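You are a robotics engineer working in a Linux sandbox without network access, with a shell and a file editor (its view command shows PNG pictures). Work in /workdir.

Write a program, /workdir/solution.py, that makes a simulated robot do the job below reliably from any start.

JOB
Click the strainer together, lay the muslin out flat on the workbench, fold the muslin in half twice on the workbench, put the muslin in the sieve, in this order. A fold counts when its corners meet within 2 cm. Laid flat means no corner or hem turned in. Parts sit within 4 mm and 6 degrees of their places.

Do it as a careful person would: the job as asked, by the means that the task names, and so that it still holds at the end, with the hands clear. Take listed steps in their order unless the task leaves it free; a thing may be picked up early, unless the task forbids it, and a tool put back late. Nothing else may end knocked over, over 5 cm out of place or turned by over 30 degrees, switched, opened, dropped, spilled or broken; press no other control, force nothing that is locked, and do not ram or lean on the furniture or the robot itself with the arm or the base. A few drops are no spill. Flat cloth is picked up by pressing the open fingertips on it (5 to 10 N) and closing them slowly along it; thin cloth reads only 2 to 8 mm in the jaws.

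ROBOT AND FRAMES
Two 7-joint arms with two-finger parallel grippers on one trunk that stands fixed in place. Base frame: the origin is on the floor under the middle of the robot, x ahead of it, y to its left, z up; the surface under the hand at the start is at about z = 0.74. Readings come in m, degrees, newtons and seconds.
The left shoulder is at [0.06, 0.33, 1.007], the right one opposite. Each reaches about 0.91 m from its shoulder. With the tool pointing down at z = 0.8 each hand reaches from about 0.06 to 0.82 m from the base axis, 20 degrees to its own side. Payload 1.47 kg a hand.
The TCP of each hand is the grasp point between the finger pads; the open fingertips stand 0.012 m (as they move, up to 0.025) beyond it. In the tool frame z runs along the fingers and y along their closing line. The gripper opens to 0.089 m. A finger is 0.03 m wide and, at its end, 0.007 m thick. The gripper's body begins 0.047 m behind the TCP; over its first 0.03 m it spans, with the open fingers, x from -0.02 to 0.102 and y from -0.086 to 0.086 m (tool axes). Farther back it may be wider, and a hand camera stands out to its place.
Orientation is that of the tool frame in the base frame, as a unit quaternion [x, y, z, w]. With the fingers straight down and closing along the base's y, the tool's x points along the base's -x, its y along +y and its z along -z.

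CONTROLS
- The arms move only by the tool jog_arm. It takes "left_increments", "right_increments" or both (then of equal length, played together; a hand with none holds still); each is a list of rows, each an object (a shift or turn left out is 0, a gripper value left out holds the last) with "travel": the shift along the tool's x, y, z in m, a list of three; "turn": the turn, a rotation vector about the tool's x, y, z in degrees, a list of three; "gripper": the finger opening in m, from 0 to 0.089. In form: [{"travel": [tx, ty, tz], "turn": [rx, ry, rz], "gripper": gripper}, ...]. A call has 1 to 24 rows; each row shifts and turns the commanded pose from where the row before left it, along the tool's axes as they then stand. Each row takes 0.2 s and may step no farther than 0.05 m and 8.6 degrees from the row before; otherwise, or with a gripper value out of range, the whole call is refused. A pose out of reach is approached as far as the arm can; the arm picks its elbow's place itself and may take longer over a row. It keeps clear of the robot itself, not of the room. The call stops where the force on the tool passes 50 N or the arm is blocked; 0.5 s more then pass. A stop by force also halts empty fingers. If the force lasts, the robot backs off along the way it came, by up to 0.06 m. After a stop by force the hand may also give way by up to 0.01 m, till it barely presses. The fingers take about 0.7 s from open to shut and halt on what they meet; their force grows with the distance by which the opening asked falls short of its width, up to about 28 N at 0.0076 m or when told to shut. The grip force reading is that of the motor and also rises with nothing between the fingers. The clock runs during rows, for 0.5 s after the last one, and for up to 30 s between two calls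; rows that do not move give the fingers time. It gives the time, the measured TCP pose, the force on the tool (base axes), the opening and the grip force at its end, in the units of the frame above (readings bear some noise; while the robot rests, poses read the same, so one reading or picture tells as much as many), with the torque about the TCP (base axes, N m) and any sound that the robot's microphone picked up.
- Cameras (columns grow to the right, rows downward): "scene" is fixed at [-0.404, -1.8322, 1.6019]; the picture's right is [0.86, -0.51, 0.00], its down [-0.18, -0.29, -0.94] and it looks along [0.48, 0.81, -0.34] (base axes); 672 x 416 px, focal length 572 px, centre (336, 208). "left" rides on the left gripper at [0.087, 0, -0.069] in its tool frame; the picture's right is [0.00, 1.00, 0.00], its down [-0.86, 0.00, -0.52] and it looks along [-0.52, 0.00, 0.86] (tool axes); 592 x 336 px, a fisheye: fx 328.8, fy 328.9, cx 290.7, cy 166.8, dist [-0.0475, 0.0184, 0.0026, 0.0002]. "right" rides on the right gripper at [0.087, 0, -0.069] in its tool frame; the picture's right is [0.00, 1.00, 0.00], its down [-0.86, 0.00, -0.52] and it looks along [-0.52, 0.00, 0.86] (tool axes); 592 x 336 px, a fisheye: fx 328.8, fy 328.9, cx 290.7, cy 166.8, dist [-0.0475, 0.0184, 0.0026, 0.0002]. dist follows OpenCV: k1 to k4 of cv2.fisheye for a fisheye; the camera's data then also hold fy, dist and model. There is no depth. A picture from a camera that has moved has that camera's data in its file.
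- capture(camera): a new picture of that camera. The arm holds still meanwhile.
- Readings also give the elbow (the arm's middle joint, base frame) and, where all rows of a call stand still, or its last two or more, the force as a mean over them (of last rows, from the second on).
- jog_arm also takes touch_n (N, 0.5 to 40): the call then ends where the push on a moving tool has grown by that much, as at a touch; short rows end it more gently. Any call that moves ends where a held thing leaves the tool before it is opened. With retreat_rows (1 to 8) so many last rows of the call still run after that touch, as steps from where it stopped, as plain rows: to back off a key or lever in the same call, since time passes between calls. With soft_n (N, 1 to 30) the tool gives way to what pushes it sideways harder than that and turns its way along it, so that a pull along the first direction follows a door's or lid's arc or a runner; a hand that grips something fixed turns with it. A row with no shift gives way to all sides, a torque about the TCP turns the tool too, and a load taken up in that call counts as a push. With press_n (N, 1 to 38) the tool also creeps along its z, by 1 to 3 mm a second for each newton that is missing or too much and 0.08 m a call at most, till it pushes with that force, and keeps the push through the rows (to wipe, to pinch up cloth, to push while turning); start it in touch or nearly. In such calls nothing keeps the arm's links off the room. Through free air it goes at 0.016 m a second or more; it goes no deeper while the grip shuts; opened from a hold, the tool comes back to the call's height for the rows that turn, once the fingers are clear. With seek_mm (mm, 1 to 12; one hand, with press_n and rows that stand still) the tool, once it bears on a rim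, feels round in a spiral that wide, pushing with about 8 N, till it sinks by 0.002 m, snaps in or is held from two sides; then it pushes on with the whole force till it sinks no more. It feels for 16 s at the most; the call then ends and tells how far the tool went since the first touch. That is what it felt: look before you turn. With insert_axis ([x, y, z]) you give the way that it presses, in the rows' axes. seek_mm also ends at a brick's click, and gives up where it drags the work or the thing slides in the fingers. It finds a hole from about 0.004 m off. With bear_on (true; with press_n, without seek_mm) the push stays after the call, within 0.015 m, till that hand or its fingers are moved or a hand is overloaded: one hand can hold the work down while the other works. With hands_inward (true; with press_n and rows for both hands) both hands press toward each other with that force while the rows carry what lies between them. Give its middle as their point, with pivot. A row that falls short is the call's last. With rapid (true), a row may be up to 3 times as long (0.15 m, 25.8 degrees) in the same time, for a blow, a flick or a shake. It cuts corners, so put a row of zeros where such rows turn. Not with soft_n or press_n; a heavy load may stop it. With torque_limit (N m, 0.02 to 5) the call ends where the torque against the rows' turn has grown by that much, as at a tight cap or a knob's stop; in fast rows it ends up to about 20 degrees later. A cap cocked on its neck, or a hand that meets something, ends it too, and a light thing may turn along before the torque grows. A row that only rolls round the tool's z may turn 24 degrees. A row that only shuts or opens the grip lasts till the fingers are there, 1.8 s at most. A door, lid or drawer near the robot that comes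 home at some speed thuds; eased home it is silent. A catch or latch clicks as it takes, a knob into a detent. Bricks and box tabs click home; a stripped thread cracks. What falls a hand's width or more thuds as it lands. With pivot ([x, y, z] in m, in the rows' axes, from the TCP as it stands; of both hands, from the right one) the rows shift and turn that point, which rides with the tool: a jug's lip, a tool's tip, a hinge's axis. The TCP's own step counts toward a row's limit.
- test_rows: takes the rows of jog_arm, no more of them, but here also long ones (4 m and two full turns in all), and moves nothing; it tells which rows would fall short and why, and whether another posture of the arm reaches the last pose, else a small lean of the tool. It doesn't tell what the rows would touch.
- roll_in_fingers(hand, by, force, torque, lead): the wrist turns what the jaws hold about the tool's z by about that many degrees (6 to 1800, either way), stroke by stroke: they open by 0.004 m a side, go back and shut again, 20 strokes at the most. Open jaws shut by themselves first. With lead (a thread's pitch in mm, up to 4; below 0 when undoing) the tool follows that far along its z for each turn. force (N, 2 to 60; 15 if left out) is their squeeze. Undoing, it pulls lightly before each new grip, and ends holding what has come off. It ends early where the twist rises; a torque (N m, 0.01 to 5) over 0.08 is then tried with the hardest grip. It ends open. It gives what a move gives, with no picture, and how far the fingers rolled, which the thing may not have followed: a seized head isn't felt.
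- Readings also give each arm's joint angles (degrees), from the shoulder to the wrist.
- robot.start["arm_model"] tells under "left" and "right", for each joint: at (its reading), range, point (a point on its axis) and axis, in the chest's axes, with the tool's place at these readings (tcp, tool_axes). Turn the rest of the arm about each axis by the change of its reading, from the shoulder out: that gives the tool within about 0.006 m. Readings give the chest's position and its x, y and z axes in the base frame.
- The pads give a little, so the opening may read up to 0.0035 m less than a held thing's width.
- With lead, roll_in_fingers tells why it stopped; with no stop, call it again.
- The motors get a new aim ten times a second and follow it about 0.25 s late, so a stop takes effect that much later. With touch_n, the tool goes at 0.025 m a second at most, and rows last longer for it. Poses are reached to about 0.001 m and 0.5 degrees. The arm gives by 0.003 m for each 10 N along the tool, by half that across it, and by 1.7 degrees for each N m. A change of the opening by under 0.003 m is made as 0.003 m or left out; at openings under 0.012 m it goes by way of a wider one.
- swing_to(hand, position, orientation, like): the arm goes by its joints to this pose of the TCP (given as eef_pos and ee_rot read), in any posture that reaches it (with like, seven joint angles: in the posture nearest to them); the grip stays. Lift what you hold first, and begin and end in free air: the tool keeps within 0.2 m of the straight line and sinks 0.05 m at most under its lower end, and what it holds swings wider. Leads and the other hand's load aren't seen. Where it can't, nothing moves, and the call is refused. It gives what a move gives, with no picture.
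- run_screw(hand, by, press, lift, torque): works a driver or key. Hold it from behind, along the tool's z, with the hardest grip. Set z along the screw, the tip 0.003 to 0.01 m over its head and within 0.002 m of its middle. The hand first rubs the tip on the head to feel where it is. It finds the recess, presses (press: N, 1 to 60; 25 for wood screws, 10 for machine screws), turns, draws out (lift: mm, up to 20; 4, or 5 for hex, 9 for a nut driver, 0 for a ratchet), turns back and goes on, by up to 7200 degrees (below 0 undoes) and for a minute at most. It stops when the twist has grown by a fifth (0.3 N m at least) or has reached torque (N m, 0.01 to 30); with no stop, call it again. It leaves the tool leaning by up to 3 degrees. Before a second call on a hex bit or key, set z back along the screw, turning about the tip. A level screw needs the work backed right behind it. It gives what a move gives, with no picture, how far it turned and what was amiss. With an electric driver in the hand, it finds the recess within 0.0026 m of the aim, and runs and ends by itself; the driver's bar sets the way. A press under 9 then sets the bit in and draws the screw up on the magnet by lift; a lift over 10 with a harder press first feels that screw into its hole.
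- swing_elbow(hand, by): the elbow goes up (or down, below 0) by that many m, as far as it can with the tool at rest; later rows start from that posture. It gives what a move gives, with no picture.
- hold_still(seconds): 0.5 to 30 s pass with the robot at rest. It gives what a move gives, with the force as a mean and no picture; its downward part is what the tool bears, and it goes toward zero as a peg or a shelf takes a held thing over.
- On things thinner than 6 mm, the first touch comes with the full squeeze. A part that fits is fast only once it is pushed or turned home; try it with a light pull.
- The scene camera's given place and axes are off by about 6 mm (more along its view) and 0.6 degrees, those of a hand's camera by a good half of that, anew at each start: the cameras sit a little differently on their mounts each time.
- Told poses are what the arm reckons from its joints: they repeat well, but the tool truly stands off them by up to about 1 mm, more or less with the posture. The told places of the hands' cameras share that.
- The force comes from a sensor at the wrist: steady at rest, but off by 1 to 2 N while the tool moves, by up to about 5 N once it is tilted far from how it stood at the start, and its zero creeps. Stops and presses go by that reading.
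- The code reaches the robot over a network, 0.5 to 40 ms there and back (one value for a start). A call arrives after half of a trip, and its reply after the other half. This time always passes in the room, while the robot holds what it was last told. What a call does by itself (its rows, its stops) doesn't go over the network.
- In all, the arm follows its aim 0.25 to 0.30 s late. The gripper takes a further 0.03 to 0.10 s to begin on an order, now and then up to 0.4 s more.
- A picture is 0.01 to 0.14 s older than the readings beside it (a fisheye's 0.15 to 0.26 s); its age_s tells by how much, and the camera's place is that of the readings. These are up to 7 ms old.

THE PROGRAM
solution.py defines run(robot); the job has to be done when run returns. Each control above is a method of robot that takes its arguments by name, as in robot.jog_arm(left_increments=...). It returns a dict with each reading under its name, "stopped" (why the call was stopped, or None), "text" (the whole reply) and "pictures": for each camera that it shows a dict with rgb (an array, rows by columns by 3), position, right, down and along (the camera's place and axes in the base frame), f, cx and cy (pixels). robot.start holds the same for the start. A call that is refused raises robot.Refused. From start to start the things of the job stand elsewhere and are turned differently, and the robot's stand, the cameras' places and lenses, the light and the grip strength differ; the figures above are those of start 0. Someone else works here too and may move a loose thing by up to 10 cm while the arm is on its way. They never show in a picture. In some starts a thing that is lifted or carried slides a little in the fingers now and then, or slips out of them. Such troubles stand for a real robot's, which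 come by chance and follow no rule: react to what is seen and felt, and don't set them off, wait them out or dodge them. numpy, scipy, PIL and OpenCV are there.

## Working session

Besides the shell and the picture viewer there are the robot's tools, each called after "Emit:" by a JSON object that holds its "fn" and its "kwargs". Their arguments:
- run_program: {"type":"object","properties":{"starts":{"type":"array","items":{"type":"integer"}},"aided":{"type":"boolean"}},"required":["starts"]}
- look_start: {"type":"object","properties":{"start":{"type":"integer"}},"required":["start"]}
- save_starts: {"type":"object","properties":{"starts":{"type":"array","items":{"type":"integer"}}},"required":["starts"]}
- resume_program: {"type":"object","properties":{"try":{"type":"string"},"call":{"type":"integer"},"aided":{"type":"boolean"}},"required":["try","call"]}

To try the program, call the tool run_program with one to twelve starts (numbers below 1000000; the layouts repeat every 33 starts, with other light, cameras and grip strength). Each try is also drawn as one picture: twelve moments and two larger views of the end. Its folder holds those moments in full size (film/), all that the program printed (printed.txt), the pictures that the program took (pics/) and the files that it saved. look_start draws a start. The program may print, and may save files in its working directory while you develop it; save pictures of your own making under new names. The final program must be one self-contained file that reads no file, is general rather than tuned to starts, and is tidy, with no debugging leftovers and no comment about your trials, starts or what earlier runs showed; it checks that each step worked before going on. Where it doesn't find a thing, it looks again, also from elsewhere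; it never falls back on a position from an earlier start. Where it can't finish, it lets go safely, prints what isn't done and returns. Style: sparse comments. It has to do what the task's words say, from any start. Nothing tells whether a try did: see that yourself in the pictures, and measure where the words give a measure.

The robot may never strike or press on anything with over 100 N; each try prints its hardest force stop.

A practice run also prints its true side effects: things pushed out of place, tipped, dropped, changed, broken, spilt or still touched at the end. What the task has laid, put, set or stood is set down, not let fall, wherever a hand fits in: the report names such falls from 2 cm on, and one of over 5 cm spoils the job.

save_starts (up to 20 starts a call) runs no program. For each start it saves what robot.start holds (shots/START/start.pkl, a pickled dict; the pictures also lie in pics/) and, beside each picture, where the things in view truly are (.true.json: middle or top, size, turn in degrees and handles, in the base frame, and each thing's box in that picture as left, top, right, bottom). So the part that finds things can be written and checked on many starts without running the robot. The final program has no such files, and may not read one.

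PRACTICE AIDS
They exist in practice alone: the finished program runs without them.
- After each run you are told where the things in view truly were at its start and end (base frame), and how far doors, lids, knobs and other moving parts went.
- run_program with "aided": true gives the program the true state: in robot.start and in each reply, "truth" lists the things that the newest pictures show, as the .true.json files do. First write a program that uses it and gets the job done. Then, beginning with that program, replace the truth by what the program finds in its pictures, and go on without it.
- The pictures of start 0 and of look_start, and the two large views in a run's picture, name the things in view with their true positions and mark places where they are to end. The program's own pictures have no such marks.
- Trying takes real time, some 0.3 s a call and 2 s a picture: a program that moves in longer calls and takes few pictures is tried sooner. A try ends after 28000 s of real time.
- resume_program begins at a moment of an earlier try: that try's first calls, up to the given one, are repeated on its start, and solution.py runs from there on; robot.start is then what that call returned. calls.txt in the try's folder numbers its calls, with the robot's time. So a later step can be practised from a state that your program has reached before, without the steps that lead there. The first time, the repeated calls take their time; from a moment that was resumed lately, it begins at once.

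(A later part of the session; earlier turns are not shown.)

Emit:
{"fn": "run_program", "kwargs": {"starts": [1002,1035,1023,1024,1025,1026,1027,1028,1029,1030,1031,1032], "aided": true}}

```text
start 1002: the program ran to its end; ended at 1005 s after 575 calls; force stops 0; side effects: none; picture: runs/087_start1002/film.png
truly, at the start (base frame, m): catch basin middle [0.419, -0.261, 0.758], turned -84.0 degrees; mesh tray middle [0.564, 0.269, 0.769], turned -99.0 degrees; drain plug middle [0.293, 0.352, 0.753], turned 94.0 degrees; stand leg middle [0.425, 0.453, 0.79], turned 41.0 degrees; stand leg middle [0.473, 0.457, 0.79], turned -19.0 degrees; stand leg middle [0.374, 0.542, 0.781], turned 126.0 degrees; stand leg middle [0.375, 0.43, 0.79], turned -6.0 degrees; muslin middle [0.661, -0.238, 0.759], its own corners [[0.753, -0.175, 0.741], [0.717, -0.287, 0.741], [0.668, -0.389, 0.752], [0.53, -0.172, 0.742]], 35% lying open; workbench top [0.68, 0.35, 0.74], turned -90.0 degrees; sieve top [0.564, 0.269, 0.764], turned -99.0 degrees; strainer board middle [0.505, 0.405, 0.751], turned -90.0 degrees; strainer leaflet middle [0.865, 0.176, 0.873], turned -86.0 degrees
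truly, at the end (base frame, m): catch basin middle [0.478, -0.276, 0.758], turned -90.0 degrees; mesh tray middle [0.479, -0.275, 0.84], turned -90.0 degrees; stand leg middle [0.396, -0.194, 0.787], turned -79.0 degrees; stand leg middle [0.56, -0.193, 0.787], turned 67.0 degrees; muslin middle [0.482, -0.28, 0.837], its own corners [[0.399, -0.208, 0.837], [0.411, -0.206, 0.835], [0.407, -0.201, 0.836], [0.404, -0.203, 0.837]], 27% lying open; workbench top [0.68, 0.35, 0.74], turned -90.0 degrees; sieve top [0.479, -0.275, 0.835], turned -90.0 degrees; strainer board middle [0.505, 0.405, 0.751], turned -90.0 degrees
trying again: the plug did not click in

start 1035: the program ran to its end; ended at 862 s after 498 calls; force stops 0; side effects: none; picture: runs/087_start1035/film.png
truly, at the start (base frame, m): catch basin middle [0.419, -0.261, 0.758], turned -84.0 degrees; mesh tray middle [0.564, 0.269, 0.769], turned -99.0 degrees; drain plug middle [0.293, 0.352, 0.753], turned 94.0 degrees; stand leg middle [0.425, 0.453, 0.79], turned 41.0 degrees; stand leg middle [0.473, 0.457, 0.79], turned -19.0 degrees; stand leg middle [0.374, 0.542, 0.781], turned 126.0 degrees; stand leg middle [0.375, 0.43, 0.79], turned -6.0 degrees; muslin middle [0.661, -0.238, 0.759], its own corners [[0.753, -0.175, 0.741], [0.717, -0.287, 0.741], [0.668, -0.389, 0.752], [0.53, -0.172, 0.742]], 35% lying open; workbench top [0.68, 0.35, 0.74], turned -90.0 degrees; sieve top [0.564, 0.269, 0.764], turned -99.0 degrees; strainer board middle [0.505, 0.405, 0.751], turned -90.0 degrees; strainer leaflet middle [0.865, 0.176, 0.873], turned -86.0 degrees
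truly, at the end (base frame, m): catch basin middle [0.479, -0.275, 0.758], turned -90.0 degrees; mesh tray middle [0.48, -0.275, 0.84], turned -90.0 degrees; stand leg middle [0.397, -0.194, 0.787], turned -79.0 degrees; stand leg middle [0.561, -0.193, 0.787], turned 66.0 degrees; muslin middle [0.485, -0.277, 0.837], its own corners [[0.399, -0.208, 0.838], [0.411, -0.205, 0.835], [0.406, -0.199, 0.836], [0.406, -0.202, 0.837]], 27% lying open; workbench top [0.68, 0.35, 0.74], turned -90.0 degrees; sieve top [0.48, -0.275, 0.835], turned -90.0 degrees; strainer board middle [0.505, 0.405, 0.751], turned -90.0 degrees

start 1023: the program ran to its end; ended at 784 s after 463 calls; force stops 0; side effects: none; picture: runs/087_start1023/film.png
truly, at the start (base frame, m): catch basin middle [0.508, -0.246, 0.758], turned -90.0 degrees; mesh tray middle [0.729, 0.434, 0.773], turned -93.0 degrees; drain plug middle [0.534, 0.292, 0.766], turned 14.0 degrees; stand leg middle [0.418, 0.408, 0.781], turned -50.0 degrees; stand leg middle [0.52, 0.482, 0.79], turned -145.0 degrees; stand leg middle [0.561, 0.403, 0.79], turned 36.0 degrees; stand leg middle [0.752, 0.26, 0.781], turned -88.0 degrees; muslin middle [0.76, -0.287, 0.759], its own corners [[0.853, -0.225, 0.741], [0.817, -0.337, 0.741], [0.767, -0.439, 0.754], [0.63, -0.221, 0.742]], 35% lying open; workbench top [0.78, 0.3, 0.74], turned -90.0 degrees; sieve top [0.729, 0.434, 0.767], turned -93.0 degrees; strainer board middle [0.639, 0.39, 0.751], turned -86.0 degrees
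truly, at the end (base frame, m): catch basin middle [0.504, -0.322, 0.758], turned -90.0 degrees; mesh tray middle [0.505, -0.322, 0.84], turned -180.0 degrees; stand leg middle [0.422, -0.241, 0.787], turned -95.0 degrees; stand leg middle [0.586, -0.24, 0.787], turned 170.0 degrees; muslin middle [0.505, -0.325, 0.837], its own corners [[0.428, -0.253, 0.837], [0.434, -0.248, 0.835], [0.432, -0.243, 0.836], [0.43, -0.246, 0.837]], 27% lying open; sieve top [0.505, -0.322, 0.835], turned -90.0 degrees; strainer board middle [0.639, 0.39, 0.751], turned -86.0 degrees

start 1024: the program ran to its end; ended at 773 s after 462 calls; force stops 0; side effects: none; picture: runs/087_start1024/film.png
truly, at the start (base frame, m): catch basin middle [0.469, -0.304, 0.758], turned -96.0 degrees; mesh tray middle [0.634, 0.439, 0.773], turned -116.0 degrees; drain plug middle [0.452, 0.494, 0.757], turned -83.0 degrees; stand leg middle [0.47, 0.183, 0.751], turned 1.0 degrees; stand leg middle [0.445, 0.366, 0.79], turned 139.0 degrees; stand leg middle [0.527, 0.235, 0.79], turned 96.0 degrees; stand leg middle [0.361, 0.265, 0.781], turned 112.0 degrees; muslin middle [0.71, -0.287, 0.76], its own corners [[0.803, -0.225, 0.741], [0.767, -0.337, 0.741], [0.716, -0.437, 0.758], [0.59, -0.216, 0.763]], 34% lying open; workbench top [0.73, 0.3, 0.74], turned -90.0 degrees; sieve top [0.634, 0.439, 0.767], turned -116.0 degrees; strainer board middle [0.555, 0.355, 0.751], turned -90.0 degrees
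truly, at the end (base frame, m): catch basin middle [0.478, -0.326, 0.758], turned -90.0 degrees; mesh tray middle [0.479, -0.325, 0.84], turned -180.0 degrees; drain plug middle [0.478, -0.326, 0.763], turned -146.0 degrees; stand leg middle [0.56, -0.243, 0.787], turned -18.0 degrees; stand leg middle [0.396, -0.244, 0.787], turned 94.0 degrees; stand leg middle [0.397, -0.408, 0.787], turned 51.0 degrees; stand leg middle [0.561, -0.407, 0.787], turned 82.0 degrees; muslin middle [0.483, -0.33, 0.837], its own corners [[0.398, -0.261, 0.837], [0.409, -0.26, 0.835], [0.405, -0.254, 0.836], [0.402, -0.255, 0.837]], 27% lying open; workbench top [0.73, 0.3, 0.74], turned -90.0 degrees; sieve top [0.479, -0.325, 0.835], turned -90.0 degrees; strainer board middle [0.555, 0.355, 0.751], turned -90.0 degrees

start 1025: the program ran to its end; ended at 793 s after 466 calls; force stops 0; side effects: none; picture: runs/087_start1025/film.png
truly, at the start (base frame, m): catch basin middle [0.521, -0.144, 0.758], turned -83.0 degrees; mesh tray middle [0.713, 0.388, 0.769], turned 89.0 degrees; drain plug middle [0.631, 0.539, 0.766], turned -17.0 degrees; stand leg middle [0.542, 0.548, 0.79], turned -2.0 degrees; stand leg middle [0.571, 0.461, 0.79], turned 177.0 degrees; stand leg middle [0.398, 0.591, 0.751], turned -90.0 degrees; stand leg middle [0.411, 0.385, 0.781], turned 101.0 degrees; muslin middle [0.761, -0.187, 0.76], its own corners [[0.853, -0.125, 0.741], [0.817, -0.237, 0.741], [0.764, -0.337, 0.76], [0.629, -0.119, 0.741]], 34% lying open; workbench top [0.78, 0.4, 0.74], turned -90.0 degrees; sieve top [0.713, 0.389, 0.764], turned 89.0 degrees
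truly, at the end (base frame, m): catch basin middle [0.503, -0.224, 0.758], turned -90.0 degrees; mesh tray middle [0.504, -0.223, 0.84], turned 90.0 degrees; stand leg middle [0.421, -0.142, 0.787], turned -61.0 degrees; stand leg middle [0.586, -0.305, 0.787], turned 132.0 degrees; stand leg middle [0.585, -0.141, 0.787], turned 124.0 degrees; stand leg middle [0.422, -0.306, 0.787], turned 41.0 degrees; muslin middle [0.506, -0.231, 0.838], its own corners [[0.432, -0.149, 0.838], [0.436, -0.157, 0.835], [0.433, -0.154, 0.836], [0.435, -0.144, 0.836]], 26% lying open; workbench top [0.78, 0.4, 0.74], turned -90.0 degrees; sieve top [0.504, -0.223, 0.835], turned -90.0 degrees; strainer board middle [0.629, 0.447, 0.751], turned -88.0 degrees

start 1026: the program ran to its end; ended at 1091 s after 637 calls; force stops 0; side effects: none; picture: runs/087_start1026/film.png
truly, at the start (base frame, m): catch basin middle [0.479, -0.273, 0.758], turned -87.0 degrees; mesh tray middle [0.651, 0.402, 0.773], turned 78.0 degrees; drain plug middle [0.355, 0.357, 0.757], turned -61.0 degrees; stand leg middle [0.456, 0.464, 0.79], turned 0.0 degrees; stand leg middle [0.359, 0.22, 0.781], turned 165.0 degrees; stand leg middle [0.51, 0.236, 0.79], turned 153.0 degrees; stand leg middle [0.356, 0.44, 0.751], turned -93.0 degrees; muslin middle [0.71, -0.287, 0.761], its own corners [[0.803, -0.225, 0.741], [0.767, -0.337, 0.741], [0.716, -0.436, 0.758], [0.587, -0.213, 0.766]], 34% lying open; workbench top [0.73, 0.3, 0.74], turned -90.0 degrees; sieve top [0.651, 0.402, 0.767], turned 78.0 degrees; strainer board middle [0.576, 0.352, 0.751], turned -94.0 degrees
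truly, at the end (base frame, m): catch basin middle [0.477, -0.323, 0.758], turned -90.0 degrees; mesh tray middle [0.478, -0.322, 0.84], turned 0.0 degrees; stand leg middle [0.395, -0.241, 0.787], turned -60.0 degrees; stand leg middle [0.559, -0.241, 0.787], turned -125.0 degrees; muslin middle [0.484, -0.323, 0.837], its own corners [[0.4, -0.25, 0.838], [0.414, -0.245, 0.835], [0.411, -0.24, 0.836], [0.406, -0.244, 0.838]], 27% lying open; workbench top [0.73, 0.3, 0.74], turned -90.0 degrees; sieve top [0.478, -0.322, 0.835], turned -90.0 degrees; strainer board middle [0.576, 0.352, 0.751], turned -94.0 degrees
trying again: stopped in row 9 (left hand): the held thing left the tool; the commanded pose is now the measured one
trying again: stopped in row 17 (left hand): the held thing left the tool; the commanded pose is now the measured one

start 1027: the program ran to its end; ended at 804 s after 479 calls; force stops 0; side effects: none; picture: runs/087_start1027/film.png
truly, at the start (base frame, m): catch basin middle [0.531, -0.37, 0.758], turned -89.0 degrees; mesh tray middle [0.63, 0.178, 0.769], turned 90.0 degrees; drain plug middle [0.639, 0.405, 0.766], turned -168.0 degrees; stand leg middle [0.408, 0.336, 0.781], turned 8.0 degrees; stand leg middle [0.683, 0.32, 0.79], turned -39.0 degrees; stand leg middle [0.464, 0.242, 0.79], turned -170.0 degrees; stand leg middle [0.464, 0.476, 0.751], turned -178.0 degrees; muslin middle [0.761, -0.337, 0.761], its own corners [[0.853, -0.275, 0.741], [0.817, -0.387, 0.741], [0.765, -0.486, 0.76], [0.639, -0.264, 0.755]], 34% lying open; sieve top [0.63, 0.178, 0.764], turned 90.0 degrees
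truly, at the end (base frame, m): catch basin middle [0.503, -0.373, 0.758], turned -90.0 degrees; mesh tray middle [0.504, -0.373, 0.84], turned 90.0 degrees; stand leg middle [0.586, -0.455, 0.787], turned -37.0 degrees; stand leg middle [0.421, -0.292, 0.787], turned -84.0 degrees; stand leg middle [0.422, -0.456, 0.787], turned 144.0 degrees; stand leg middle [0.585, -0.291, 0.787], turned 128.0 degrees; muslin middle [0.506, -0.376, 0.837], its own corners [[0.426, -0.302, 0.836], [0.436, -0.297, 0.835], [0.434, -0.293, 0.836], [0.431, -0.298, 0.837]], 27% lying open; sieve top [0.504, -0.373, 0.835], turned -90.0 degrees; strainer board middle [0.605, 0.305, 0.751], turned -90.0 degrees

start 1028: the program ran to its end; ended at 786 s after 472 calls; force stops 0; side effects: none; picture: runs/087_start1028/film.png
truly, at the start (base frame, m): catch basin middle [0.466, -0.306, 0.758], turned -91.0 degrees; mesh tray middle [0.662, 0.263, 0.773], turned 0.0 degrees; drain plug middle [0.455, 0.305, 0.766], turned -113.0 degrees; stand leg middle [0.41, 0.242, 0.79], turned -180.0 degrees; stand leg middle [0.513, 0.135, 0.751], turned -163.0 degrees; stand leg middle [0.392, 0.119, 0.751], turned -4.0 degrees; stand leg middle [0.457, 0.444, 0.781], turned 143.0 degrees; muslin middle [0.711, -0.338, 0.759], its own corners [[0.803, -0.275, 0.741], [0.767, -0.387, 0.741], [0.718, -0.489, 0.753], [0.58, -0.271, 0.742]], 34% lying open; workbench top [0.73, 0.25, 0.74], turned -90.0 degrees; sieve top [0.662, 0.263, 0.767], turned 0.0 degrees; strainer board middle [0.579, 0.303, 0.751], turned -90.0 degrees
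truly, at the end (base frame, m): catch basin middle [0.477, -0.375, 0.758], turned -89.0 degrees; mesh tray middle [0.478, -0.374, 0.84], turned 1.0 degrees; stand leg middle [0.396, -0.458, 0.787], turned 136.0 degrees; stand leg middle [0.558, -0.292, 0.787], turned -69.0 degrees; stand leg middle [0.394, -0.294, 0.787], turned 15.0 degrees; muslin middle [0.481, -0.379, 0.837], its own corners [[0.399, -0.306, 0.837], [0.406, -0.305, 0.835], [0.403, -0.302, 0.836], [0.403, -0.302, 0.837]], 27% lying open; workbench top [0.73, 0.25, 0.74], turned -90.0 degrees; sieve top [0.478, -0.374, 0.835], turned -89.0 degrees; strainer board middle [0.579, 0.303, 0.751], turned -90.0 degrees

start 1029: the program ran to its end; ended at 981 s after 595 calls; force stops 0; side effects: none; picture: runs/087_start1029/film.png
truly, at the start (base frame, m): catch basin middle [0.468, -0.259, 0.758], turned -90.0 degrees; mesh tray middle [0.627, 0.537, 0.773], turned 139.0 degrees; drain plug middle [0.397, 0.38, 0.766], turned 41.0 degrees; stand leg middle [0.567, 0.266, 0.781], turned -58.0 degrees; stand leg middle [0.496, 0.25, 0.751], turned 0.0 degrees; stand leg middle [0.42, 0.587, 0.751], turned -176.0 degrees; stand leg middle [0.4, 0.485, 0.79], turned 153.0 degrees; muslin middle [0.711, -0.238, 0.759], its own corners [[0.803, -0.175, 0.741], [0.767, -0.287, 0.741], [0.716, -0.389, 0.754], [0.579, -0.175, 0.747]], 35% lying open; workbench top [0.73, 0.35, 0.74], turned -90.0 degrees; sieve top [0.627, 0.537, 0.767], turned 139.0 degrees; strainer board middle [0.578, 0.421, 0.751], turned -89.0 degrees
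truly, at the end (base frame, m): catch basin middle [0.479, -0.276, 0.758], turned -90.0 degrees; mesh tray middle [0.48, -0.275, 0.84], turned 90.0 degrees; drain plug middle [0.479, -0.276, 0.763], turned -3.0 degrees; stand leg middle [0.397, -0.358, 0.787], turned -103.0 degrees; stand leg middle [0.396, -0.194, 0.787], turned 56.0 degrees; stand leg middle [0.56, -0.193, 0.787], turned 53.0 degrees; stand leg middle [0.561, -0.357, 0.787], turned -132.0 degrees; muslin middle [0.483, -0.279, 0.837], its own corners [[0.398, -0.208, 0.837], [0.409, -0.204, 0.835], [0.407, -0.2, 0.836], [0.402, -0.205, 0.837]], 27% lying open; workbench top [0.73, 0.35, 0.74], turned -90.0 degrees; sieve top [0.48, -0.275, 0.835], turned -90.0 degrees; strainer board middle [0.578, 0.421, 0.751], turned -89.0 degrees
trying again: the leg did not click in
trying again: the tray has moved

start 1030: the program ran to its end; ended at 759 s after 458 calls; force stops 0; side effects: none; picture: runs/087_start1030/film.png
truly, at the start (base frame, m): catch basin middle [0.373, -0.278, 0.758], turned -96.0 degrees; mesh tray middle [0.542, 0.324, 0.773], turned -176.0 degrees; drain plug middle [0.372, 0.362, 0.766], turned 169.0 degrees; stand leg middle [0.347, 0.491, 0.79], turned -60.0 degrees; stand leg middle [0.313, 0.399, 0.79], turned -170.0 degrees; stand leg middle [0.281, 0.35, 0.79], turned -53.0 degrees; stand leg middle [0.336, 0.25, 0.79], turned 113.0 degrees; muslin middle [0.611, -0.288, 0.76], its own corners [[0.703, -0.225, 0.741], [0.667, -0.337, 0.741], [0.616, -0.435, 0.761], [0.49, -0.223, 0.759]], 33% lying open; workbench top [0.63, 0.3, 0.74], turned -90.0 degrees; sieve top [0.542, 0.324, 0.767], turned -176.0 degrees; strainer board middle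 [0.451, 0.353, 0.751], turned -99.0 degrees
truly, at the end (base frame, m): catch basin middle [0.481, -0.326, 0.758], turned -90.0 degrees; mesh tray middle [0.482, -0.326, 0.84], turned 180.0 degrees; drain plug middle [0.481, -0.326, 0.763], turned 128.0 degrees; stand leg middle [0.563, -0.244, 0.787], turned -121.0 degrees; stand leg middle [0.399, -0.244, 0.787], turned 131.0 degrees; stand leg middle [0.563, -0.408, 0.787], turned -99.0 degrees; stand leg middle [0.399, -0.408, 0.787], turned 69.0 degrees; muslin middle [0.486, -0.332, 0.837], its own corners [[0.403, -0.258, 0.836], [0.412, -0.258, 0.835], [0.414, -0.252, 0.835], [0.408, -0.253, 0.836]], 27% lying open; workbench top [0.63, 0.3, 0.74], turned -90.0 degrees; sieve top [0.482, -0.326, 0.835], turned -90.0 degrees; strainer board middle [0.451, 0.353, 0.751], turned -99.0 degrees
truly, parts that move: light switch rocker turns from -7 (shut) to 7 (open) degrees: 7 at the start, 7 to 7 on the way, 7 at the end

start 1031: the program ran to its end; ended at 786 s after 462 calls; force stops 0; side effects: none; picture: runs/087_start1031/film.png
truly, at the start (base frame, m): catch basin middle [0.418, -0.318, 0.758], turned -91.0 degrees; mesh tray middle [0.597, 0.481, 0.769], turned 101.0 degrees; drain plug middle [0.315, 0.401, 0.757], turned 113.0 degrees; stand leg middle [0.413, 0.404, 0.79], turned 127.0 degrees; stand leg middle [0.426, 0.482, 0.79], turned -163.0 degrees; stand leg middle [0.373, 0.299, 0.79], turned -151.0 degrees; stand leg middle [0.434, 0.355, 0.79], turned -74.0 degrees; muslin middle [0.661, -0.287, 0.759], its own corners [[0.753, -0.225, 0.741], [0.717, -0.337, 0.741], [0.664, -0.439, 0.755], [0.531, -0.222, 0.743]], 34% lying open; workbench top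 [0.68, 0.3, 0.74], turned -90.0 degrees; sieve top [0.597, 0.481, 0.764], turned 101.0 degrees; strainer board middle [0.529, 0.379, 0.751], turned -87.0 degrees
truly, at the end (base frame, m): catch basin middle [0.479, -0.326, 0.758], turned -90.0 degrees; mesh tray middle [0.48, -0.326, 0.84], turned 0.0 degrees; stand leg middle [0.397, -0.245, 0.787], turned 82.0 degrees; stand leg middle [0.561, -0.244, 0.787], turned 161.0 degrees; muslin middle [0.486, -0.328, 0.837], its own corners [[0.408, -0.256, 0.846], [0.414, -0.251, 0.835], [0.409, -0.247, 0.836], [0.415, -0.248, 0.838]], 26% lying open; workbench top [0.68, 0.3, 0.74], turned -90.0 degrees; sieve top [0.48, -0.326, 0.835], turned -90.0 degrees; strainer board middle [0.529, 0.379, 0.751], turned -87.0 degrees

start 1032: the program ran to its end; ended at 751 s after 460 calls; force stops 0; side effects: none; picture: runs/087_start1032/film.png
truly, at the start (base frame, m): catch basin middle [0.369, -0.296, 0.758], turned -91.0 degrees; mesh tray middle [0.507, 0.458, 0.769], turned -100.0 degrees; drain plug middle [0.298, 0.296, 0.766], turned -138.0 degrees; stand leg middle [0.399, 0.246, 0.79], turned 129.0 degrees; stand leg middle [0.388, 0.289, 0.79], turned 115.0 degrees; stand leg middle [0.324, 0.494, 0.781], turned -28.0 degrees; stand leg middle [0.471, 0.292, 0.79], turned -114.0 degrees; muslin middle [0.611, -0.287, 0.76], its own corners [[0.703, -0.225, 0.741], [0.667, -0.337, 0.741], [0.614, -0.439, 0.756], [0.481, -0.223, 0.746]], 34% lying open; workbench top [0.63, 0.3, 0.74], turned -90.0 degrees; sieve top [0.507, 0.458, 0.764], turned -100.0 degrees; strainer board middle [0.455, 0.355, 0.751], turned -90.0 degrees; strainer leaflet middle [0.812, 0.192, 0.873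], turned -76.0 degrees
truly, at the end (base frame, m): catch basin middle [0.478, -0.325, 0.758], turned -90.0 degrees; mesh tray middle [0.479, -0.325, 0.84], turned -180.0 degrees; stand leg middle [0.56, -0.243, 0.787], turned -87.0 degrees; stand leg middle [0.396, -0.244, 0.787], turned -159.0 degrees; muslin middle [0.487, -0.327, 0.837], its own corners [[0.405, -0.256, 0.835], [0.413, -0.252, 0.835], [0.414, -0.246, 0.836], [0.408, -0.251, 0.836]], 27% lying open; workbench top [0.63, 0.3, 0.74], turned -90.0 degrees; sieve top [0.479, -0.325, 0.835], turned -90.0 degrees; strainer board middle [0.455, 0.355, 0.751], turned -90.0 degrees
```

```bash
cd /workdir && cat lg.sh && grep -n "PRINT\|pressed\|first stop\|plan\|picked" runs/087_start1002/log.txt | cut -c1-220; echo; grep -n "PRINT\|pressed\|first stop\|plan\|picked\|before pick" runs/087_start1029/log.txt | cut -c1-220
```

```text
#!/bin/bash
# lg.sh run start [from_call to_call]
awk -v a=${3:-0} -v b=${4:-99999} '{n=substr($2,2)+0; if ($2 ~ /^#/ && n>=a && n<=b) print}' /workdir/runs/$(printf %03d $1)_start$2/log.txt | sed -E 's/ +/ /g; s/^ ?[0-9.]+ //; s/\[ /[/g; s/ \]/]/g; s/array//g' | cut -c1-${W:-170}
51: 109.8 #74 plan leg 1 [(array([0.3751, 0.4301, 0.808 ]), 0, 180, 0), (array([ 0.3342, -0.073 ,  0.805 ]), 0, 105, 0)]
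57: 121.3 #80 picked 0.0215
66: 139.4 #87 first stop [0.3423 0.332  1.2   ]
70: 143.6 #89 pressed [ 0.8423 -1.168   0.    ] True
77: 154.2 #97 plan leg 3 [(array([0.425 , 0.4531, 0.808 ]), 0, 180, 0), (array([ 0.498 , -0.0727,  0.805 ]), 0, 120, 0)]
83: 165.7 #103 picked 0.022
92: 184.2 #110 first stop [ 0.7109 -0.5371  1.    ]
96: 188.5 #112 pressed [ 1.7109 -2.1371  0.    ] True
103: 199.2 #120 plan leg 2 [(array([0.4729, 0.4571, 0.808 ]), 0, -165, 0), (array([0.3341, 0.0903, 0.805 ]), 0, 135, 0)]
109: 210.2 #126 picked 0.0215
117: 224.9 #132 first stop [-0.4975 -0.3555  1.1   ]
121: 229.2 #134 pressed [ 1.1025 -1.5555  0.    ] True
128: 239.6 #142 plan leg 4 [(array([0.3736, 0.5418, 0.799 ]), 0, -120, 0), (array([0.4999, 0.0887, 0.805 ]), 0, 180, 0)]
134: 250.0 #148 picked 0.022
143: 267.5 #155 first stop [ 0.2172 -0.0486  1.3   ]
147: 271.8 #157 pressed [ 2.4172 -0.7486  0.1   ] True
154: 291.1 #165 plan plug None [(array([0.2978, 0.3521, 0.7732]), 10, -180, 8), (array([0.4111, 0.74  , 0.7742]), 10, 180, 0)]
160: 312.5 #171 picked 0.0203
171: 333.9 #182 plan plug 0 [(array([0.4132, 0.7404, 0.793 ]), 0, 165, 0), (array([0.419 , 0.0042, 0.79  ]), 0, 75, 0)]
177: 347.0 #188 picked 0.0113
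186: 366.6 #195 first stop [-0.0497  0.8201 15.1   ]
192: 389.7 #199 pressed [-1.3497 -0.4799  5.    ] False
201: 410.9 #206 PRINT trying again: the plug did not click in
225: 478.5 #257 plan plug None [(array([0.5395, 0.6043, 0.7743]), 45, -38, 0), (array([0.5375, 0.6145, 0.7704]), 16, -60, 0)]
234: 494.5 #266 picked 0.0203
244: 509.9 #276 plan plug 0 [(array([0.5575, 0.5811, 0.7797]), 24, 120, 0), (array([0.4187, 0.0106, 0.7941]), 28, 45, 0)]
250: 519.4 #282 picked 0.0107
259: 536.7 #289 first stop [ 0.9089 -0.0528  8.3348]
263: 541.0 #291 pressed [ 0.9089 -0.0528  0.2348] True
282: 585.0 #321 picked 0.0052

50: 110.8 #73 plan plug 0 [(array([0.3976, 0.3798, 0.793 ]), 0, -165, 0), (array([0.4663, 0.0349, 0.79  ]), 0, 150, 0)]
52: 116.2 #76 before pick [-0.3218  0.5665  0.    ] 0.7530864197530864
56: 122.1 #79 picked 0.0111
64: 135.6 #85 first stop [ 1.3498 -0.2222  7.8   ]
68: 140.0 #87 pressed [ 1.8498 -1.0222 -0.2   ] True
75: 149.9 #95 plan leg 1 [(array([0.567 , 0.2665, 0.799 ]), 0, 150, 0), (array([ 0.3836, -0.0462,  0.805 ]), 0, 105, 0)]
77: 155.6 #98 before pick [ 1.049  -0.4756  0.    ] 0.831858407079646
81: 161.7 #101 picked 0.0219
89: 176.5 #107 first stop [ 0.1288 -0.603   1.2   ]
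93: 180.9 #109 pressed [ 1.3288 -1.803   0.    ] True
100: 191.8 #117 plan leg 3 [(array([0.4003, 0.4849, 0.808 ]), 0, -120, 0), (array([ 0.5497, -0.0477,  0.805 ]), 0, 180, 0)]
102: 195.8 #120 before pick [-0.2056  0.8324  0.    ] 0.5701754385964912
106: 201.5 #123 picked 0.0219
115: 218.9 #130 first stop [-0.1255  0.2992 30.7   ]
121: 234.2 #134 pressed [ 2.9745 -1.2008 -3.7   ] False
129: 249.0 #140 PRINT trying again: the leg did not click in
153: 310.5 #189 plan leg 2 [(array([0.4967, 0.2347, 0.7708]), 45, -89, 0), (array([0.3742, 0.1498, 0.8018]), 45, -119, 150)]
158: 320.2 #195 before pick [-0.9511  0.274   0.    ] 0.9515151515151515
162: 326.3 #198 picked 0.0216
169: 336.2 #203 first stop [-0.1975 -0.0221  1.4415]
173: 340.6 #205 pressed [ 0.2025 -0.1221  0.2415] True
180: 350.0 #213 plan leg 3 [(array([0.5935, 0.2129, 0.7697]), 52, -150, 8), (array([ 0.4979, -0.034 ,  0.8026]), 38, -60, 30)]
185: 361.6 #219 before pick [-0.2135  0.3451  0.    ] 0.9518072289156626
189: 367.6 #222 picked 0.0216
197: 379.5 #228 first stop [0.9041 0.014  4.4381]
201: 383.9 #230 pressed [ 1.9041 -1.686   2.6381] True
210: 398.5 #240 plan leg 4 [(array([0.4192, 0.6033, 0.7684]), 58, 94, 0), (array([0.5126, 0.1034, 0.8027]), 32, 34, 8)]
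215: 408.4 #246 before pick [1.0553 0.0456 0.    ] 0.9929577464788732
219: 414.6 #249 picked 0.0216
228: 431.3 #256 first stop [-0.6394 -0.6656 21.2791]
232: 435.6 #258 pressed [ 1.7606 -0.5656  1.0791] True
245: 470.5 #283 before pick [-6.0861  4.973   0.    ] 0.6666666666666666
246: 470.5 #283 PRINT trying again: the tray has moved
268: 541.0 #337 before pick [-1.2546  0.9549  0.    ] 0.7894736842105263
272: 547.1 #340 picked 0.0051
```

```bash
cd /workdir && W=230 ./lg.sh 87 1029 120 192 | grep -v "^#1[4-8][0-9] \. " ; W=230 ./lg.sh 87 1029 256 337 | grep -v " \. "
```

```text
#120 before pick [-0.2056 0.8324 0.] 0.5701754385964912
#121 . l [0.4004 0.4847 0.8774] [-20 -11 -4 144 -1 47 37] F [-0.1, 0.3, 0.3] g 0.0381 0.0 
#122 . l [0.4005 0.4855 0.8077] [-20 -1 -4 148 0 32 35] F [-0.2, 0.1, 0.0] g 0.0381 0.0 {'touch_n': 6}
#123 . l [0.4005 0.4856 0.8076] [-20 -1 -4 148 0 32 35] F [-0.2, 0.1, 0.2] g 0.0219 27.7 
#123 picked 0.0219
#123 carry [[400, 485, 828], [458, 452, 857], [506, 417, 829], [538, 377, 829], [551, 331, 829], [546, 281, 829], [530, 228, 821], [512, 174, 870], [498, 121, 870], [496, 72, 823], [507, 26, 823], [529, -17, 861]]
#124 . l [0.5469 0.2812 0.8296] [-3 15 9 123 -3 43 43] F [-0.2, 0.2, 0.1] g 0.0216 0.2 
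#125 . l [0.5086 0.0258 0.8238] [15 25 21 110 -13 47 52] F [-0.8, 1.4, 4.3] g 0.0216 27.8 
#126 . l [0.5507 -0.0477 0.8557] [21 37 22 86 -15 60 46] F [-0.2, 0.1, -0.4] g 0.0216 27.6 
#128 CHECK basin [0.469 0.034 0.758] err [0.3 -0.1 0.] tilt 0/0 yaw -0.4 m 0.63 watched at hover
#128 CHECK leg [0.551 -0.048 0.838] err [-9.4 -0.6 23.3] tilt 0/29 m 0.00 in hand
#129 . l [0.5523 -0.0487 0.8489] [21 38 22 87 -15 58 47] F [2.0, 0.4, 1.2] g 0.0216 28.1 
#130 . l [0.5506 -0.0483 0.8353] [21 38 21 88 -16 57 47] F [0.7, 0.1, 1.0] g 0.0216 28.0 {'touch_n': 4}
#130 first stop [-0.1255 0.2992 30.7]
#131 . l [0.5516 -0.049 0.8354] [22 39 21 87 -16 57 47] F [-1.6, 1.7, 8.6] g 0.0216 28.0 {'press_n': 9}
#132 . l [0.5515 -0.0504 0.8077] [22 41 20 88 -17 53 47] F [0.5, 0.5, 9.2] g 0.0216 28.2 {'press_n': 18}
#133 . l [0.5522 -0.0481 0.8012] [22 42 20 88 -17 54 46] F [0.5, 0.1, 1.9] g 0.0216 27.8 {'press_n': 18, 'seek_mm': 6}
#133 !! ['the left tool went since the first touch: [0.0005, 0.0026, -0.0065]', 'stopped in row 8 (left hand): it sank and bears again, or is held from two sides; the commanded pose is now the measured one']
#134 . l [0.5537 -0.0498 0.8009] [23 42 20 86 -17 54 46] F [-6.4, 5.4, 24.0] g 0.0216 28.0 {'press_n': 24}
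#134 pressed [2.9745 -1.2008 -3.7] False
#135 . l [0.5494 -0.046 0.8547] [21 36 21 87 -14 59 45] F [-0.5, 0.1, -0.5] g 0.0216 27.6 
#135 carry [[551, -49, 870], [589, -8, 870], [619, 34, 820], [634, 79, 819], [631, 126, 819], [614, 177, 819]]
#136 . l [0.6088 0.1889 0.8292] [5 28 11 104 -7 49 46] F [0.1, 0.3, -0.1] g 0.0216 27.8 
#137 . l [0.5965 0.2144 0.8294] [3 25 10 109 -6 47 46] F [0.0, 0.5, -0.3] g 0.0216 27.3 
#138 . l [0.5968 0.2145 0.8008] [1 28 12 109 -8 44 47] F [-0.1, 0.5, 0.3] g 0.0216 27.7 {'touch_n': 3}
#139 . l [0.5968 0.2145 0.8008] [1 28 12 109 -8 44 47] F [0.1, 0.4, -0.1] g 0.0375 0.0 
#140 PRINT trying again: the leg did not click in
#171 CHECK leg [0.607 0.22 0.751] err [0.1 -1.1 -0.] tilt 90/90 m 1.74
#171 CHECK leg [0.496 0.25 0.751] err [0.3 -0.4 -0.] tilt 90/90 m 1.70
#171 CHECK leg [0.421 0.588 0.751] err [0.7 1.1 -0.] tilt 90/90 m 1.69
#181 CHECK basin [0.436 0.041 0.758] err [-0.2 0.2 0.] tilt 0/0 yaw -0.0 m 0.98
#189 refit [0.4965 0.2495 0.751] 90 1.6 free [0.4969 0.2498 0.7544] 87 1.43
#189 CHECK leg [0.497 0.249 0.751] err [0.5 -0.5 -0.] tilt 90/90 m 1.60
#189 plan leg 2 [(([0.4967, 0.2347, 0.7708]), 45, -89, 0), (([0.3742, 0.1498, 0.8018]), 45, -119, 150)]
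#190 . l [0.4811 0.2658 0.9998] [19 -10 -10 122 -2 68 79] F [0.2, 0.2, 0.0] g 0.0883 0.1 
#191 . l [0.42 0.3299 1.0699] [0 -23 0 123 0 80 0] F [0.2, 0.0, 0.1] g 0.0883 0.0 
#192 . l [0.4969 0.2349 0.9305] [30 15 1 111 -38 84 136] F [0.9, -0.3, -0.4] g 0.0883 0.1 
#256 first stop [-0.6394 -0.6656 21.2791]
#258 !! ['heard: snap']
#258 pressed [1.7606 -0.5656 1.0791] True
#270 CHECK basin [0.442 0.041 0.758] err [0.2 -0.1 0.] tilt 0/0 yaw -0.6 m 0.89
#280 CHECK tray [0.627 0.536 0.771] err [-0.1 -0.6 -2.3] tilt 2/0 yaw 0.3 m 0.93
#280 CHECK basin [0.442 0.041 0.758] err [0.2 -0.1 0.] tilt 0/0 yaw -0.6 m 0.98
#283 before pick [-6.0861 4.973 0.] 0.6666666666666666
#283 PRINT trying again: the tray has moved
#324 CHECK basin [0.442 0.041 0.758] err [0.4 -0.3 0.] tilt 0/0 yaw -0.6 m 0.90
#334 CHECK tray [0.627 0.537 0.773] err [-0.1 -0.1 -0.] tilt 0/0 yaw 0.1 m 0.94
#334 CHECK basin [0.442 0.041 0.758] err [0.4 -0.3 0.] tilt 0/0 yaw -0.6 m 0.99
#337 before pick [-1.2546 0.9549 0.] 0.7894736842105263
```

```bash
cd /workdir && W=230 ./lg.sh 87 1002 160 282 | grep -v "^#2[1-4][0-9] \. "; ls runs/087_start1002/cap_* | sed 's/.*cap_//' | tr '\n' ' '
```

```text
#160 . l [0.3112 0.3526 0.9051] [7 -43 -12 162 -9 60 -72] F [0.5, -0.3, 0.4] g 0.0887 0.1 
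#163 . l [0.3109 0.3519 0.9051] [-28 -45 23 162 18 62 65] F [0.1, -0.3, 0.1] g 0.0887 0.0 
#165 refit [0.2927 0.352 0.7535] 113 1.76 free [0.2929 0.3519 0.7529] 117 1.82
#165 CHECK plug [0.293 0.352 0.754] err [-0.3 0. 0.5] tilt 113/113 m 1.76
#165 plan plug None [(([0.2978, 0.3521, 0.7732]), 10, -180, 8), (([0.4111, 0.74 , 0.7742]), 10, 180, 0)]
#166 . l [0.298 0.3525 0.8435] [-9 -27 5 163 2 54 -6] F [0.7, -0.2, 0.2] g 0.0887 0.0 
#168 before pick [0.2682 0.3491 0.] 0.9066666666666666
#169 . l [0.2985 0.3519 0.8436] [-9 -27 5 163 2 54 -6] F [0.6, -0.4, 0.4] g 0.0464 0.1 
#170 . l [0.2977 0.3519 0.7728] [-10 -12 6 167 1 36 -4] F [0.2, 0.1, 0.2] g 0.0464 0.2 {'touch_n': 6}
#171 . l [0.2975 0.3519 0.7728] [-10 -12 6 167 1 36 -4] F [0.2, 0.3, 0.4] g 0.0203 27.1 
#171 picked 0.0203
#171 carry [[298, 352, 810], [353, 386, 816], [402, 421, 816], [441, 459, 816], [466, 501, 802], [475, 548, 802], [470, 599, 793], [452, 654, 793], [426, 711, 804]]
#172 . l [0.4748 0.549 0.8014] [-22 20 -5 119 -3 50 -24] F [0.4, -0.3, 0.0] g 0.0203 26.9 
#173 . l [0.41 0.7404 0.8026] [-40 30 -8 104 -4 54 -44] F [0.4, 0.1, -0.1] g 0.0203 27.0 
#174 . l [0.4106 0.7402 0.7817] [-40 32 -8 104 -4 51 -45] F [0.6, 0.0, 0.9] g 0.0203 27.2 {'touch_n': 3}
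#175 . l [0.4106 0.7402 0.7817] [-40 32 -8 104 -4 51 -45] F [0.7, -0.1, 0.3] g 0.0461 0.0 
#176 . l [0.4111 0.7398 0.8563] [-39 25 -9 101 -4 61 -45] F [0.3, -0.4, -0.1] g 0.0461 0.1 
#177 . l [0.4059 0.74 0.905] [-45 16 -5 107 2 57 -81] F [0.3, -0.6, 0.4] g 0.0887 0.0 
#180 . l [0.4055 0.74 0.905] [-26 18 -26 107 9 57 74] F [0.3, -0.3, 0.2] g 0.0884 0.1 
#182 refit [0.4132 0.7404 0.766] 0 1.69 free [0.4137 0.7402 0.7678] 0 1.71
#182 CHECK plug [0.413 0.74 0.766] err [0.2 0.4 9.] tilt 0/180 m 1.69
#182 plan plug 0 [(([0.4132, 0.7404, 0.793]), 0, 165, 0), (([0.419 , 0.0042, 0.79]), 0, 75, 0)]
#183 . l [0.4143 0.7403 0.8632] [-40 20 -10 108 4 52 -67] F [0.3, -0.1, 0.5] g 0.0887 0.1 
#185 before pick [0.8442 -0.2727 0.] 0.6463414634146342
#186 . l [0.4139 0.7399 0.8627] [-40 20 -10 109 4 51 -67] F [0.5, -0.3, 0.0] g 0.0313 0.0 
#187 . l [0.4128 0.7401 0.7934] [-41 27 -9 111 6 42 -68] F [0.2, -0.3, 0.0] g 0.0313 0.0 {'touch_n': 6}
#188 . l [0.4126 0.7401 0.7935] [-41 27 -9 111 6 42 -69] F [0.3, -0.4, 0.0] g 0.0113 26.7 
#188 picked 0.0113
#188 carry [[413, 740, 808], [425, 693, 808], [436, 646, 808], [442, 598, 808], [445, 551, 814], [442, 503, 814], [435, 456, 818], [425, 408, 818], [413, 360, 828], [402, 313, 827], [393, 265, 814], [388, 218, 806], [388, 170, 806
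#189 . l [0.4367 0.4676 0.8184] [-24 2 4 142 0 36 -68] F [0.3, 0.0, -0.3] g 0.0113 27.3 
#190 . l [0.3874 0.1815 0.8074] [0 -4 25 151 3 33 -60] F [0.3, -0.3, 0.0] g 0.0113 27.1 
#191 . l [0.4195 0.004 0.8438] [7 16 36 123 -13 46 -54] F [0.0, -0.2, 0.2] g 0.0113 27.0 
#193 CHECK basin [0.42 0.003 0.758] err [-0.7 -0.7 0.] tilt 0/0 yaw 0.2 m 0.68 watched at hover
#193 CHECK plug [0.419 0.004 0.816] err [0.3 1.3 9.3] tilt 0/179 m 0.00 in hand
#194 . l [0.4203 0.0035 0.8158] [9 19 34 124 -16 41 -51] F [0.2, -0.5, 0.2] g 0.0113 26.8 
#195 . l [0.4203 0.0041 0.8056] [9 20 34 124 -17 40 -51] F [0.2, -0.1, 0.5] g 0.0113 27.1 {'touch_n': 4}
#195 first stop [-0.0497 0.8201 15.1]
#196 . l [0.4214 0.0029 0.7982] [10 22 33 124 -18 39 -50] F [-0.8, 2.4, 8.9] g 0.0113 27.1 {'press_n': 9}
#197 . l [0.4226 0.002 0.7981] [10 22 33 124 -19 39 -50] F [-2.1, 4.3, 18.3] g 0.0113 26.9 {'press_n': 18}
#198 . l [0.4167 0.0035 0.7957] [10 21 33 125 -18 38 -50] F [-0.8, -3.6, 8.6] g 0.0107 27.2 {'press_n': 18, 'seek_mm': 6}
#198 !! ['the left tool went since the first touch: [-0.006, 0.0016, -0.0019]']
#199 . l [0.419 0.0028 0.7955] [10 21 33 125 -19 37 -50] F [-1.7, -0.4, 23.7] g 0.0107 27.0 {'press_n': 24}
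#199 pressed [-1.3497 -0.4799 5.] False
#200 . l [0.4177 0.0081 0.844] [7 15 36 123 -12 46 -54] F [0.3, -0.4, -0.1] g 0.0107 26.7 
#200 carry [[420, 3, 844], [407, 54, 811], [395, 104, 842], [385, 153, 840], [379, 203, 805], [376, 251, 814], [378, 299, 816], [385, 346, 826], [397, 392, 825], [414, 438, 815], [435, 482, 814], [459, 527, 807], [486, 570, 805], 
#201 . l [0.3763 0.2512 0.8129] [8 -16 8 168 48 16 -111] F [0.3, -0.6, -0.2] g 0.0107 27.2 
#202 . l [0.4584 0.5269 0.8059] [-16 17 -28 133 68 57 -151] F [0.2, -0.2, -0.1] g 0.0107 26.8 
#203 . l [0.5207 0.6244 0.8022] [-29 38 -26 105 72 76 -141] F [0.2, -0.4, 0.1] g 0.0107 26.7 
#204 . l [0.521 0.6248 0.775] [-30 41 -24 105 74 74 -143] F [0.1, -0.4, 0.1] g 0.0107 27.0 {'touch_n': 3}
#205 . l [0.5209 0.6248 0.7749] [-30 41 -24 105 74 74 -143] F [-0.1, -0.5, 0.2] g 0.0307 0.0 
#206 . l [0.5211 0.6242 0.8492] [-28 32 -26 107 69 76 -136] F [0.3, -0.7, -0.2] g 0.0307 0.1 
#206 PRINT trying again: the plug did not click in
#207 . l [0.5214 0.6244 0.85] [-28 32 -26 106 69 76 -136] F [0.3, -0.4, 0.1] g 0.0447 0.0 
#208 . l [0.5214 0.624 0.9291] [-28 24 -28 105 64 80 -128] F [-0.1, -0.8, 0.4] g 0.0447 0.0 
#209 . l [0.4173 0.1222 1.1032] [-34 -11 67 99 -8 95 117] F [-0.1, -0.6, 0.2] g 0.0884 0.0 
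#237 CHECK plug [0.537 0.606 0.754] err [0.1 0.4 0.5] tilt 113/113 m 1.72
#247 CHECK basin [0.415 0.007 0.758] err [-0.7 0.2 0.] tilt 0/0 yaw 0.5 m 0.89
#250 . l [0.4162 0.0716 1.0001] [-31 -15 62 118 14 70 -103] F [0.0, -0.3, 0.3] g 0.0884 0.0 
#251 . l [0.4201 0.3298 1.0701] [0 -23 0 123 0 80 0] F [0.3, -0.6, 0.3] g 0.0884 0.1 
#252 . l [0.5368 0.6066 0.9032] [-13 20 -19 103 7 58 -85] F [0.4, -0.5, 0.1] g 0.0884 0.1 
#255 . l [0.537 0.6062 0.9031] [7 25 -43 102 19 60 67] F [0.4, -0.5, 0.1] g 0.0884 0.1 
#257 refit [0.5372 0.6061 0.7535] 113 1.76 free [0.537 0.6063 0.7529] 118 1.81
#257 CHECK plug [0.537 0.606 0.753] err [0.2 0.1 0.5] tilt 113/113 m 1.76
#257 plan plug None [(([0.5395, 0.6043, 0.7743]), 45, -38, 0), (([0.5375, 0.6145, 0.7704]), 16, -60, 0)]
#258 . l [0.5127 0.5516 0.9995] [18 8 -46 105 6 70 80] F [0.5, -0.5, -0.5] g 0.0884 0.1 
#259 . l [0.4198 0.3299 1.0702] [0 -23 0 123 0 80 0] F [0.5, -0.5, 0.3] g 0.0884 0.0 
#260 . l [0.5399 0.6047 0.9346] [-14 39 -2 73 -34 97 132] F [0.3, 0.2, 0.3] g 0.0884 0.0 
#261 . l [0.5384 0.6041 0.8441] [-14 44 -2 79 -34 88 137] F [0.5, -0.3, 0.4] g 0.0884 0.1 
#263 before pick [0.0115 -0.5883 0.] 0.8444444444444444
#264 . l [0.5382 0.6039 0.8442] [-14 44 -2 79 -34 87 137] F [0.4, 0.0, 0.0] g 0.0464 0.1 
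#265 . l [0.5398 0.6043 0.774] [-15 51 -1 78 -35 82 141] F [0.5, -0.3, 0.4] g 0.0464 0.1 {'touch_n': 6}
#266 . l [0.5403 0.6043 0.7742] [-15 52 -1 78 -34 82 141] F [0.4, -0.2, 0.2] g 0.0203 26.5 
#266 picked 0.0203
#266 carry [[539, 604, 796], [539, 609, 795], [538, 613, 801]]
#267 . l [0.5366 0.6148 0.8006] [-58 32 24 107 4 46 81] F [0.4, -0.2, -0.5] g 0.0203 26.9 
#268 . l [0.5378 0.6143 0.7687] [-56 36 23 106 4 42 80] F [0.0, -0.5, 0.2] g 0.0203 27.1 {'touch_n': 3}
#269 . l [0.5377 0.6143 0.7687] [-56 36 23 106 4 42 80] F [0.0, -0.2, 0.1] g 0.0464 0.1 
#270 . l [0.5369 0.6136 0.843] [-57 28 24 105 6 51 80] F [0.6, -0.4, -0.4] g 0.0464 0.1 
#271 . l [0.547 0.6004 0.9094] [-50 21 25 101 -10 60 87] F [0.6, -0.2, 0.2] g 0.0884 0.1 
#274 . l [0.5472 0.6002 0.9081] [-72 28 51 101 -25 63 -64] F [0.7, -0.1, 0.2] g 0.0884 0.1 
#276 refit [0.5465 0.5996 0.7568] 52 1.64 free [0.5464 0.5999 0.7555] 45 1.81
#276 CHECK plug [0.547 0.6 0.757] err [0.5 -0.4 0.8] tilt 52/51 m 1.64
#276 plan plug 0 [(([0.5575, 0.5811, 0.7797]), 24, 120, 0), (([0.4187, 0.0106, 0.7941]), 28, 45, 0)]
#277 . l [0.5576 0.5809 0.8508] [-52 35 42 98 -49 71 -50] F [0.0, -0.8, 0.9] g 0.0884 0.0 
#279 before pick [0.8313 -1.1026 0.] 0.9770114942528736
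#280 . l [0.5566 0.5812 0.8499] [-52 35 42 99 -49 71 -50] F [0.1, -0.4, 0.3] g 0.0313 0.0 
#281 . l [0.5569 0.5818 0.7801] [-50 42 38 100 -54 65 -45] F [-0.2, -0.4, 0.5] g 0.0313 0.0 {'touch_n': 6}
#282 . l [0.5569 0.5818 0.78] [-50 42 38 100 -54 65 -45] F [-0.3, -0.4, 0.3] g 0.0107 26.9 
#282 picked 0.0107
#282 carry [[557, 581, 800], [524, 540, 809], [492, 498, 817], [463, 456, 820], [437, 413, 819], [417, 369, 830], [402, 323, 831], [393, 276, 819], [389, 227, 815], [391, 178, 810], [397, 127, 846], [405, 76, 845], [416, 24, 846]]
005_right.pkl 008_right.pkl 011_right.pkl 014_right.pkl 017_right.pkl 020_left.pkl 023_left.pkl 026_left.pkl 029_left.pkl 032_left.pkl 035_left.pkl 038_left.pkl 042_right.pkl 052_right.pkl 055_left.pkl 058_left.pkl 061_left.pkl 064_left.pkl 066_right.pkl 071_left.pkl 074_left.pkl 077_left.pkl 085_right.pkl 094_left.pkl 097_left.pkl 100_left.pkl 108_right.pkl 117_left.pkl 120_left.pkl 123_left.pkl 130_right.pkl 139_left.pkl 142_left.pkl 145_left.pkl 153_right.pkl 162_left.pkl 165_left.pkl 168_left.pkl 179_left.pkl 182_left.pkl 185_left.pkl 193_right.pkl 211_left.pkl 214_left.pkl 217_left.pkl 220_left.pkl 223_left.pkl 226_left.pkl 229_left.pkl 231_right.pkl 234_left.pkl 237_left.pkl 241_right.pkl 244_left.pkl 247_left.pkl 249_right.pkl 254_left.pkl 257_left.pkl 263_left.pkl 273_left.pkl 276_left.pkl 279_left.pkl 287_right.pkl 297_right.pkl 300_left.pkl 303_left.pkl 305_right.pkl 310_left.pkl 313_left.pkl 315_right.pkl 318_left.pkl 325_right.pkl 327_left.pkl 329_right.pkl 336_left.pkl 339_left.pkl 341_right.pkl 349_right.pkl 352_right.pkl 355_right.pkl 365_right.pkl 368_right.pkl 372_left.pkl 373_right.pkl 384_left.pkl 385_right.pkl 399_scene.pkl 405_right.pkl 406_scene.pkl 411_scene.pkl 418_left.pkl 419_right.pkl 430_left.pkl 431_right.pkl 434_scene.pkl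 440_right.pkl 441_scene.pkl 444_right.pkl 445_scene.pkl 451_left.pkl 452_right.pkl 463_left.pkl 464_right.pkl 474_left.pkl 475_right.pkl 478_scene.pkl 483_right.pkl 484_scene.pkl 487_right.pkl 488_scene.pkl 494_left.pkl 495_right.pkl 499_right.pkl 502_right.pkl 505_right.pkl 514_right.pkl 517_right.pkl 521_left.pkl 522_right.pkl 533_left.pkl 534_right.pkl 544_left.pkl 545_right.pkl 548_right.pkl 551_right.pkl 554_scene.pkl 559_right.pkl 560_scene.pkl 564_right.pkl 565_scene.pkl 570_right.pkl 573_right.pkl 
```

```bash
cd /workdir && ls runs | sed 's/_start.*//' | sort | uniq -c | tail -22 | tr '\n' ';'; echo; cat runs/0[78]*/printed.txt | sed -E 's/row [0-9]+/row N/' | sort | uniq -c | sort -rn | head -40; df -h /workdir | tail -1
```

```text
      1 066;      1 067;     12 068;      1 069;      1 070;      1 071;      1 072;      1 073;     12 074;      2 075;      2 076;      2 077;      2 078;      2 079;      4 080;      2 081;      4 082;      6 083;      8 084;     12 085;     12 086;     12 087;
     26 False
     14 trying again: stopped in row N (left hand): the held thing left the tool; the commanded pose is now the measured one
     10 True
      9 trying again: the plug did not go in
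      7  [ 0.767 -0.387  0.741]
      7  [ 0.767 -0.337  0.741]
      6 trying again: no further part is seen within reach
      5 EXC AssertionError()
      3 trying again: the muslin is not in the fingers
      3 None [[ 0.803 -0.274  0.741]
      2 trying again: the tray is not on the legs
      2 trying again: the plug is not in the fingers
      2 trying again: the left hand fell short
      2 not done: click the strainer together; lay the muslin flat, fold it twice and put it in the sieve (the plug did not go in)
      2 None [[ 0.803 -0.225  0.741]
      1 trying again: the tray has moved
      1 trying again: the plug did not click in
      1 trying again: the leg did not go in
      1 trying again: the leg did not click in
      1 trying again: the leg did not click
      1 trying again: the fingers met something over the plug
      1 trying again: the fingers did not come down on the muslin
      1 trying again: stopped in row N (right hand): the held thing left the tool; the commanded pose is now the measured one
      1 trying again: stopped in row N (left hand): the arm was blocked (hand on the other arm); the commanded pose is now the measured one
      1 trying again: [ 0.48 -0.32  0.81] is out of reach
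      1 trying again: [ 0.48 -0.28  0.81] is out of reach
      1 not done: click the strainer together; lay the muslin flat, fold it twice and put it in the sieve (no further part is seen within reach)
      1 [[-4.0, 3.0, 2.0], [-5.0, 0.0, -1.0], [0.0, 0.0, 0.0], [-1.0, -3.0, 1.0]] 0.759
      1 [[-4.0, 1.0, 2.0], [-5.0, 0.0, -1.0], [0.0, 0.0, 0.0], [-3.0, -6.0, 1.0]] 0.774
      1 [[-3.0, 1.0, 1.0], [-4.0, 0.0, -1.0], [0.0, 0.0, 0.0], [2.0, -6.0, 1.0]] 0.775
      1 [[-1.0, -10.0, 11.0], [-6.0, 0.0, -1.0], [0.0, 0.0, 0.0], [-4.0, -32.0, 1.0]] 0.772
      1 [5.2 0.  0.2] [-3.3 -1.6 15.4]
      1 [4.1 0.1 0.1] [-2.5 -0.9 14.8]
      1 [3.9 0.2 0. ] [-2.7 -2.2 14.2]
      1 [2.4 0.4 0. ] [-2.9 -0.8 15.8]
      1 [0.3 0.4 0. ] [-2.5 -0.8 14.1]
      1 [-0.5  0.4 -0.4] [-2.2 -0.7 13.9]
      1 [-0.4 -0.3 -0.3] [-2.1 -0.5 13.4]
      1 [-0.1  0.6 -0.2] [-2.  -0.7 13.6]
      1 [ 8.9 -1.3  0.1] [-7.4  0.8 13.7]
/dev/vda        252G   20G   62G  24% /
```

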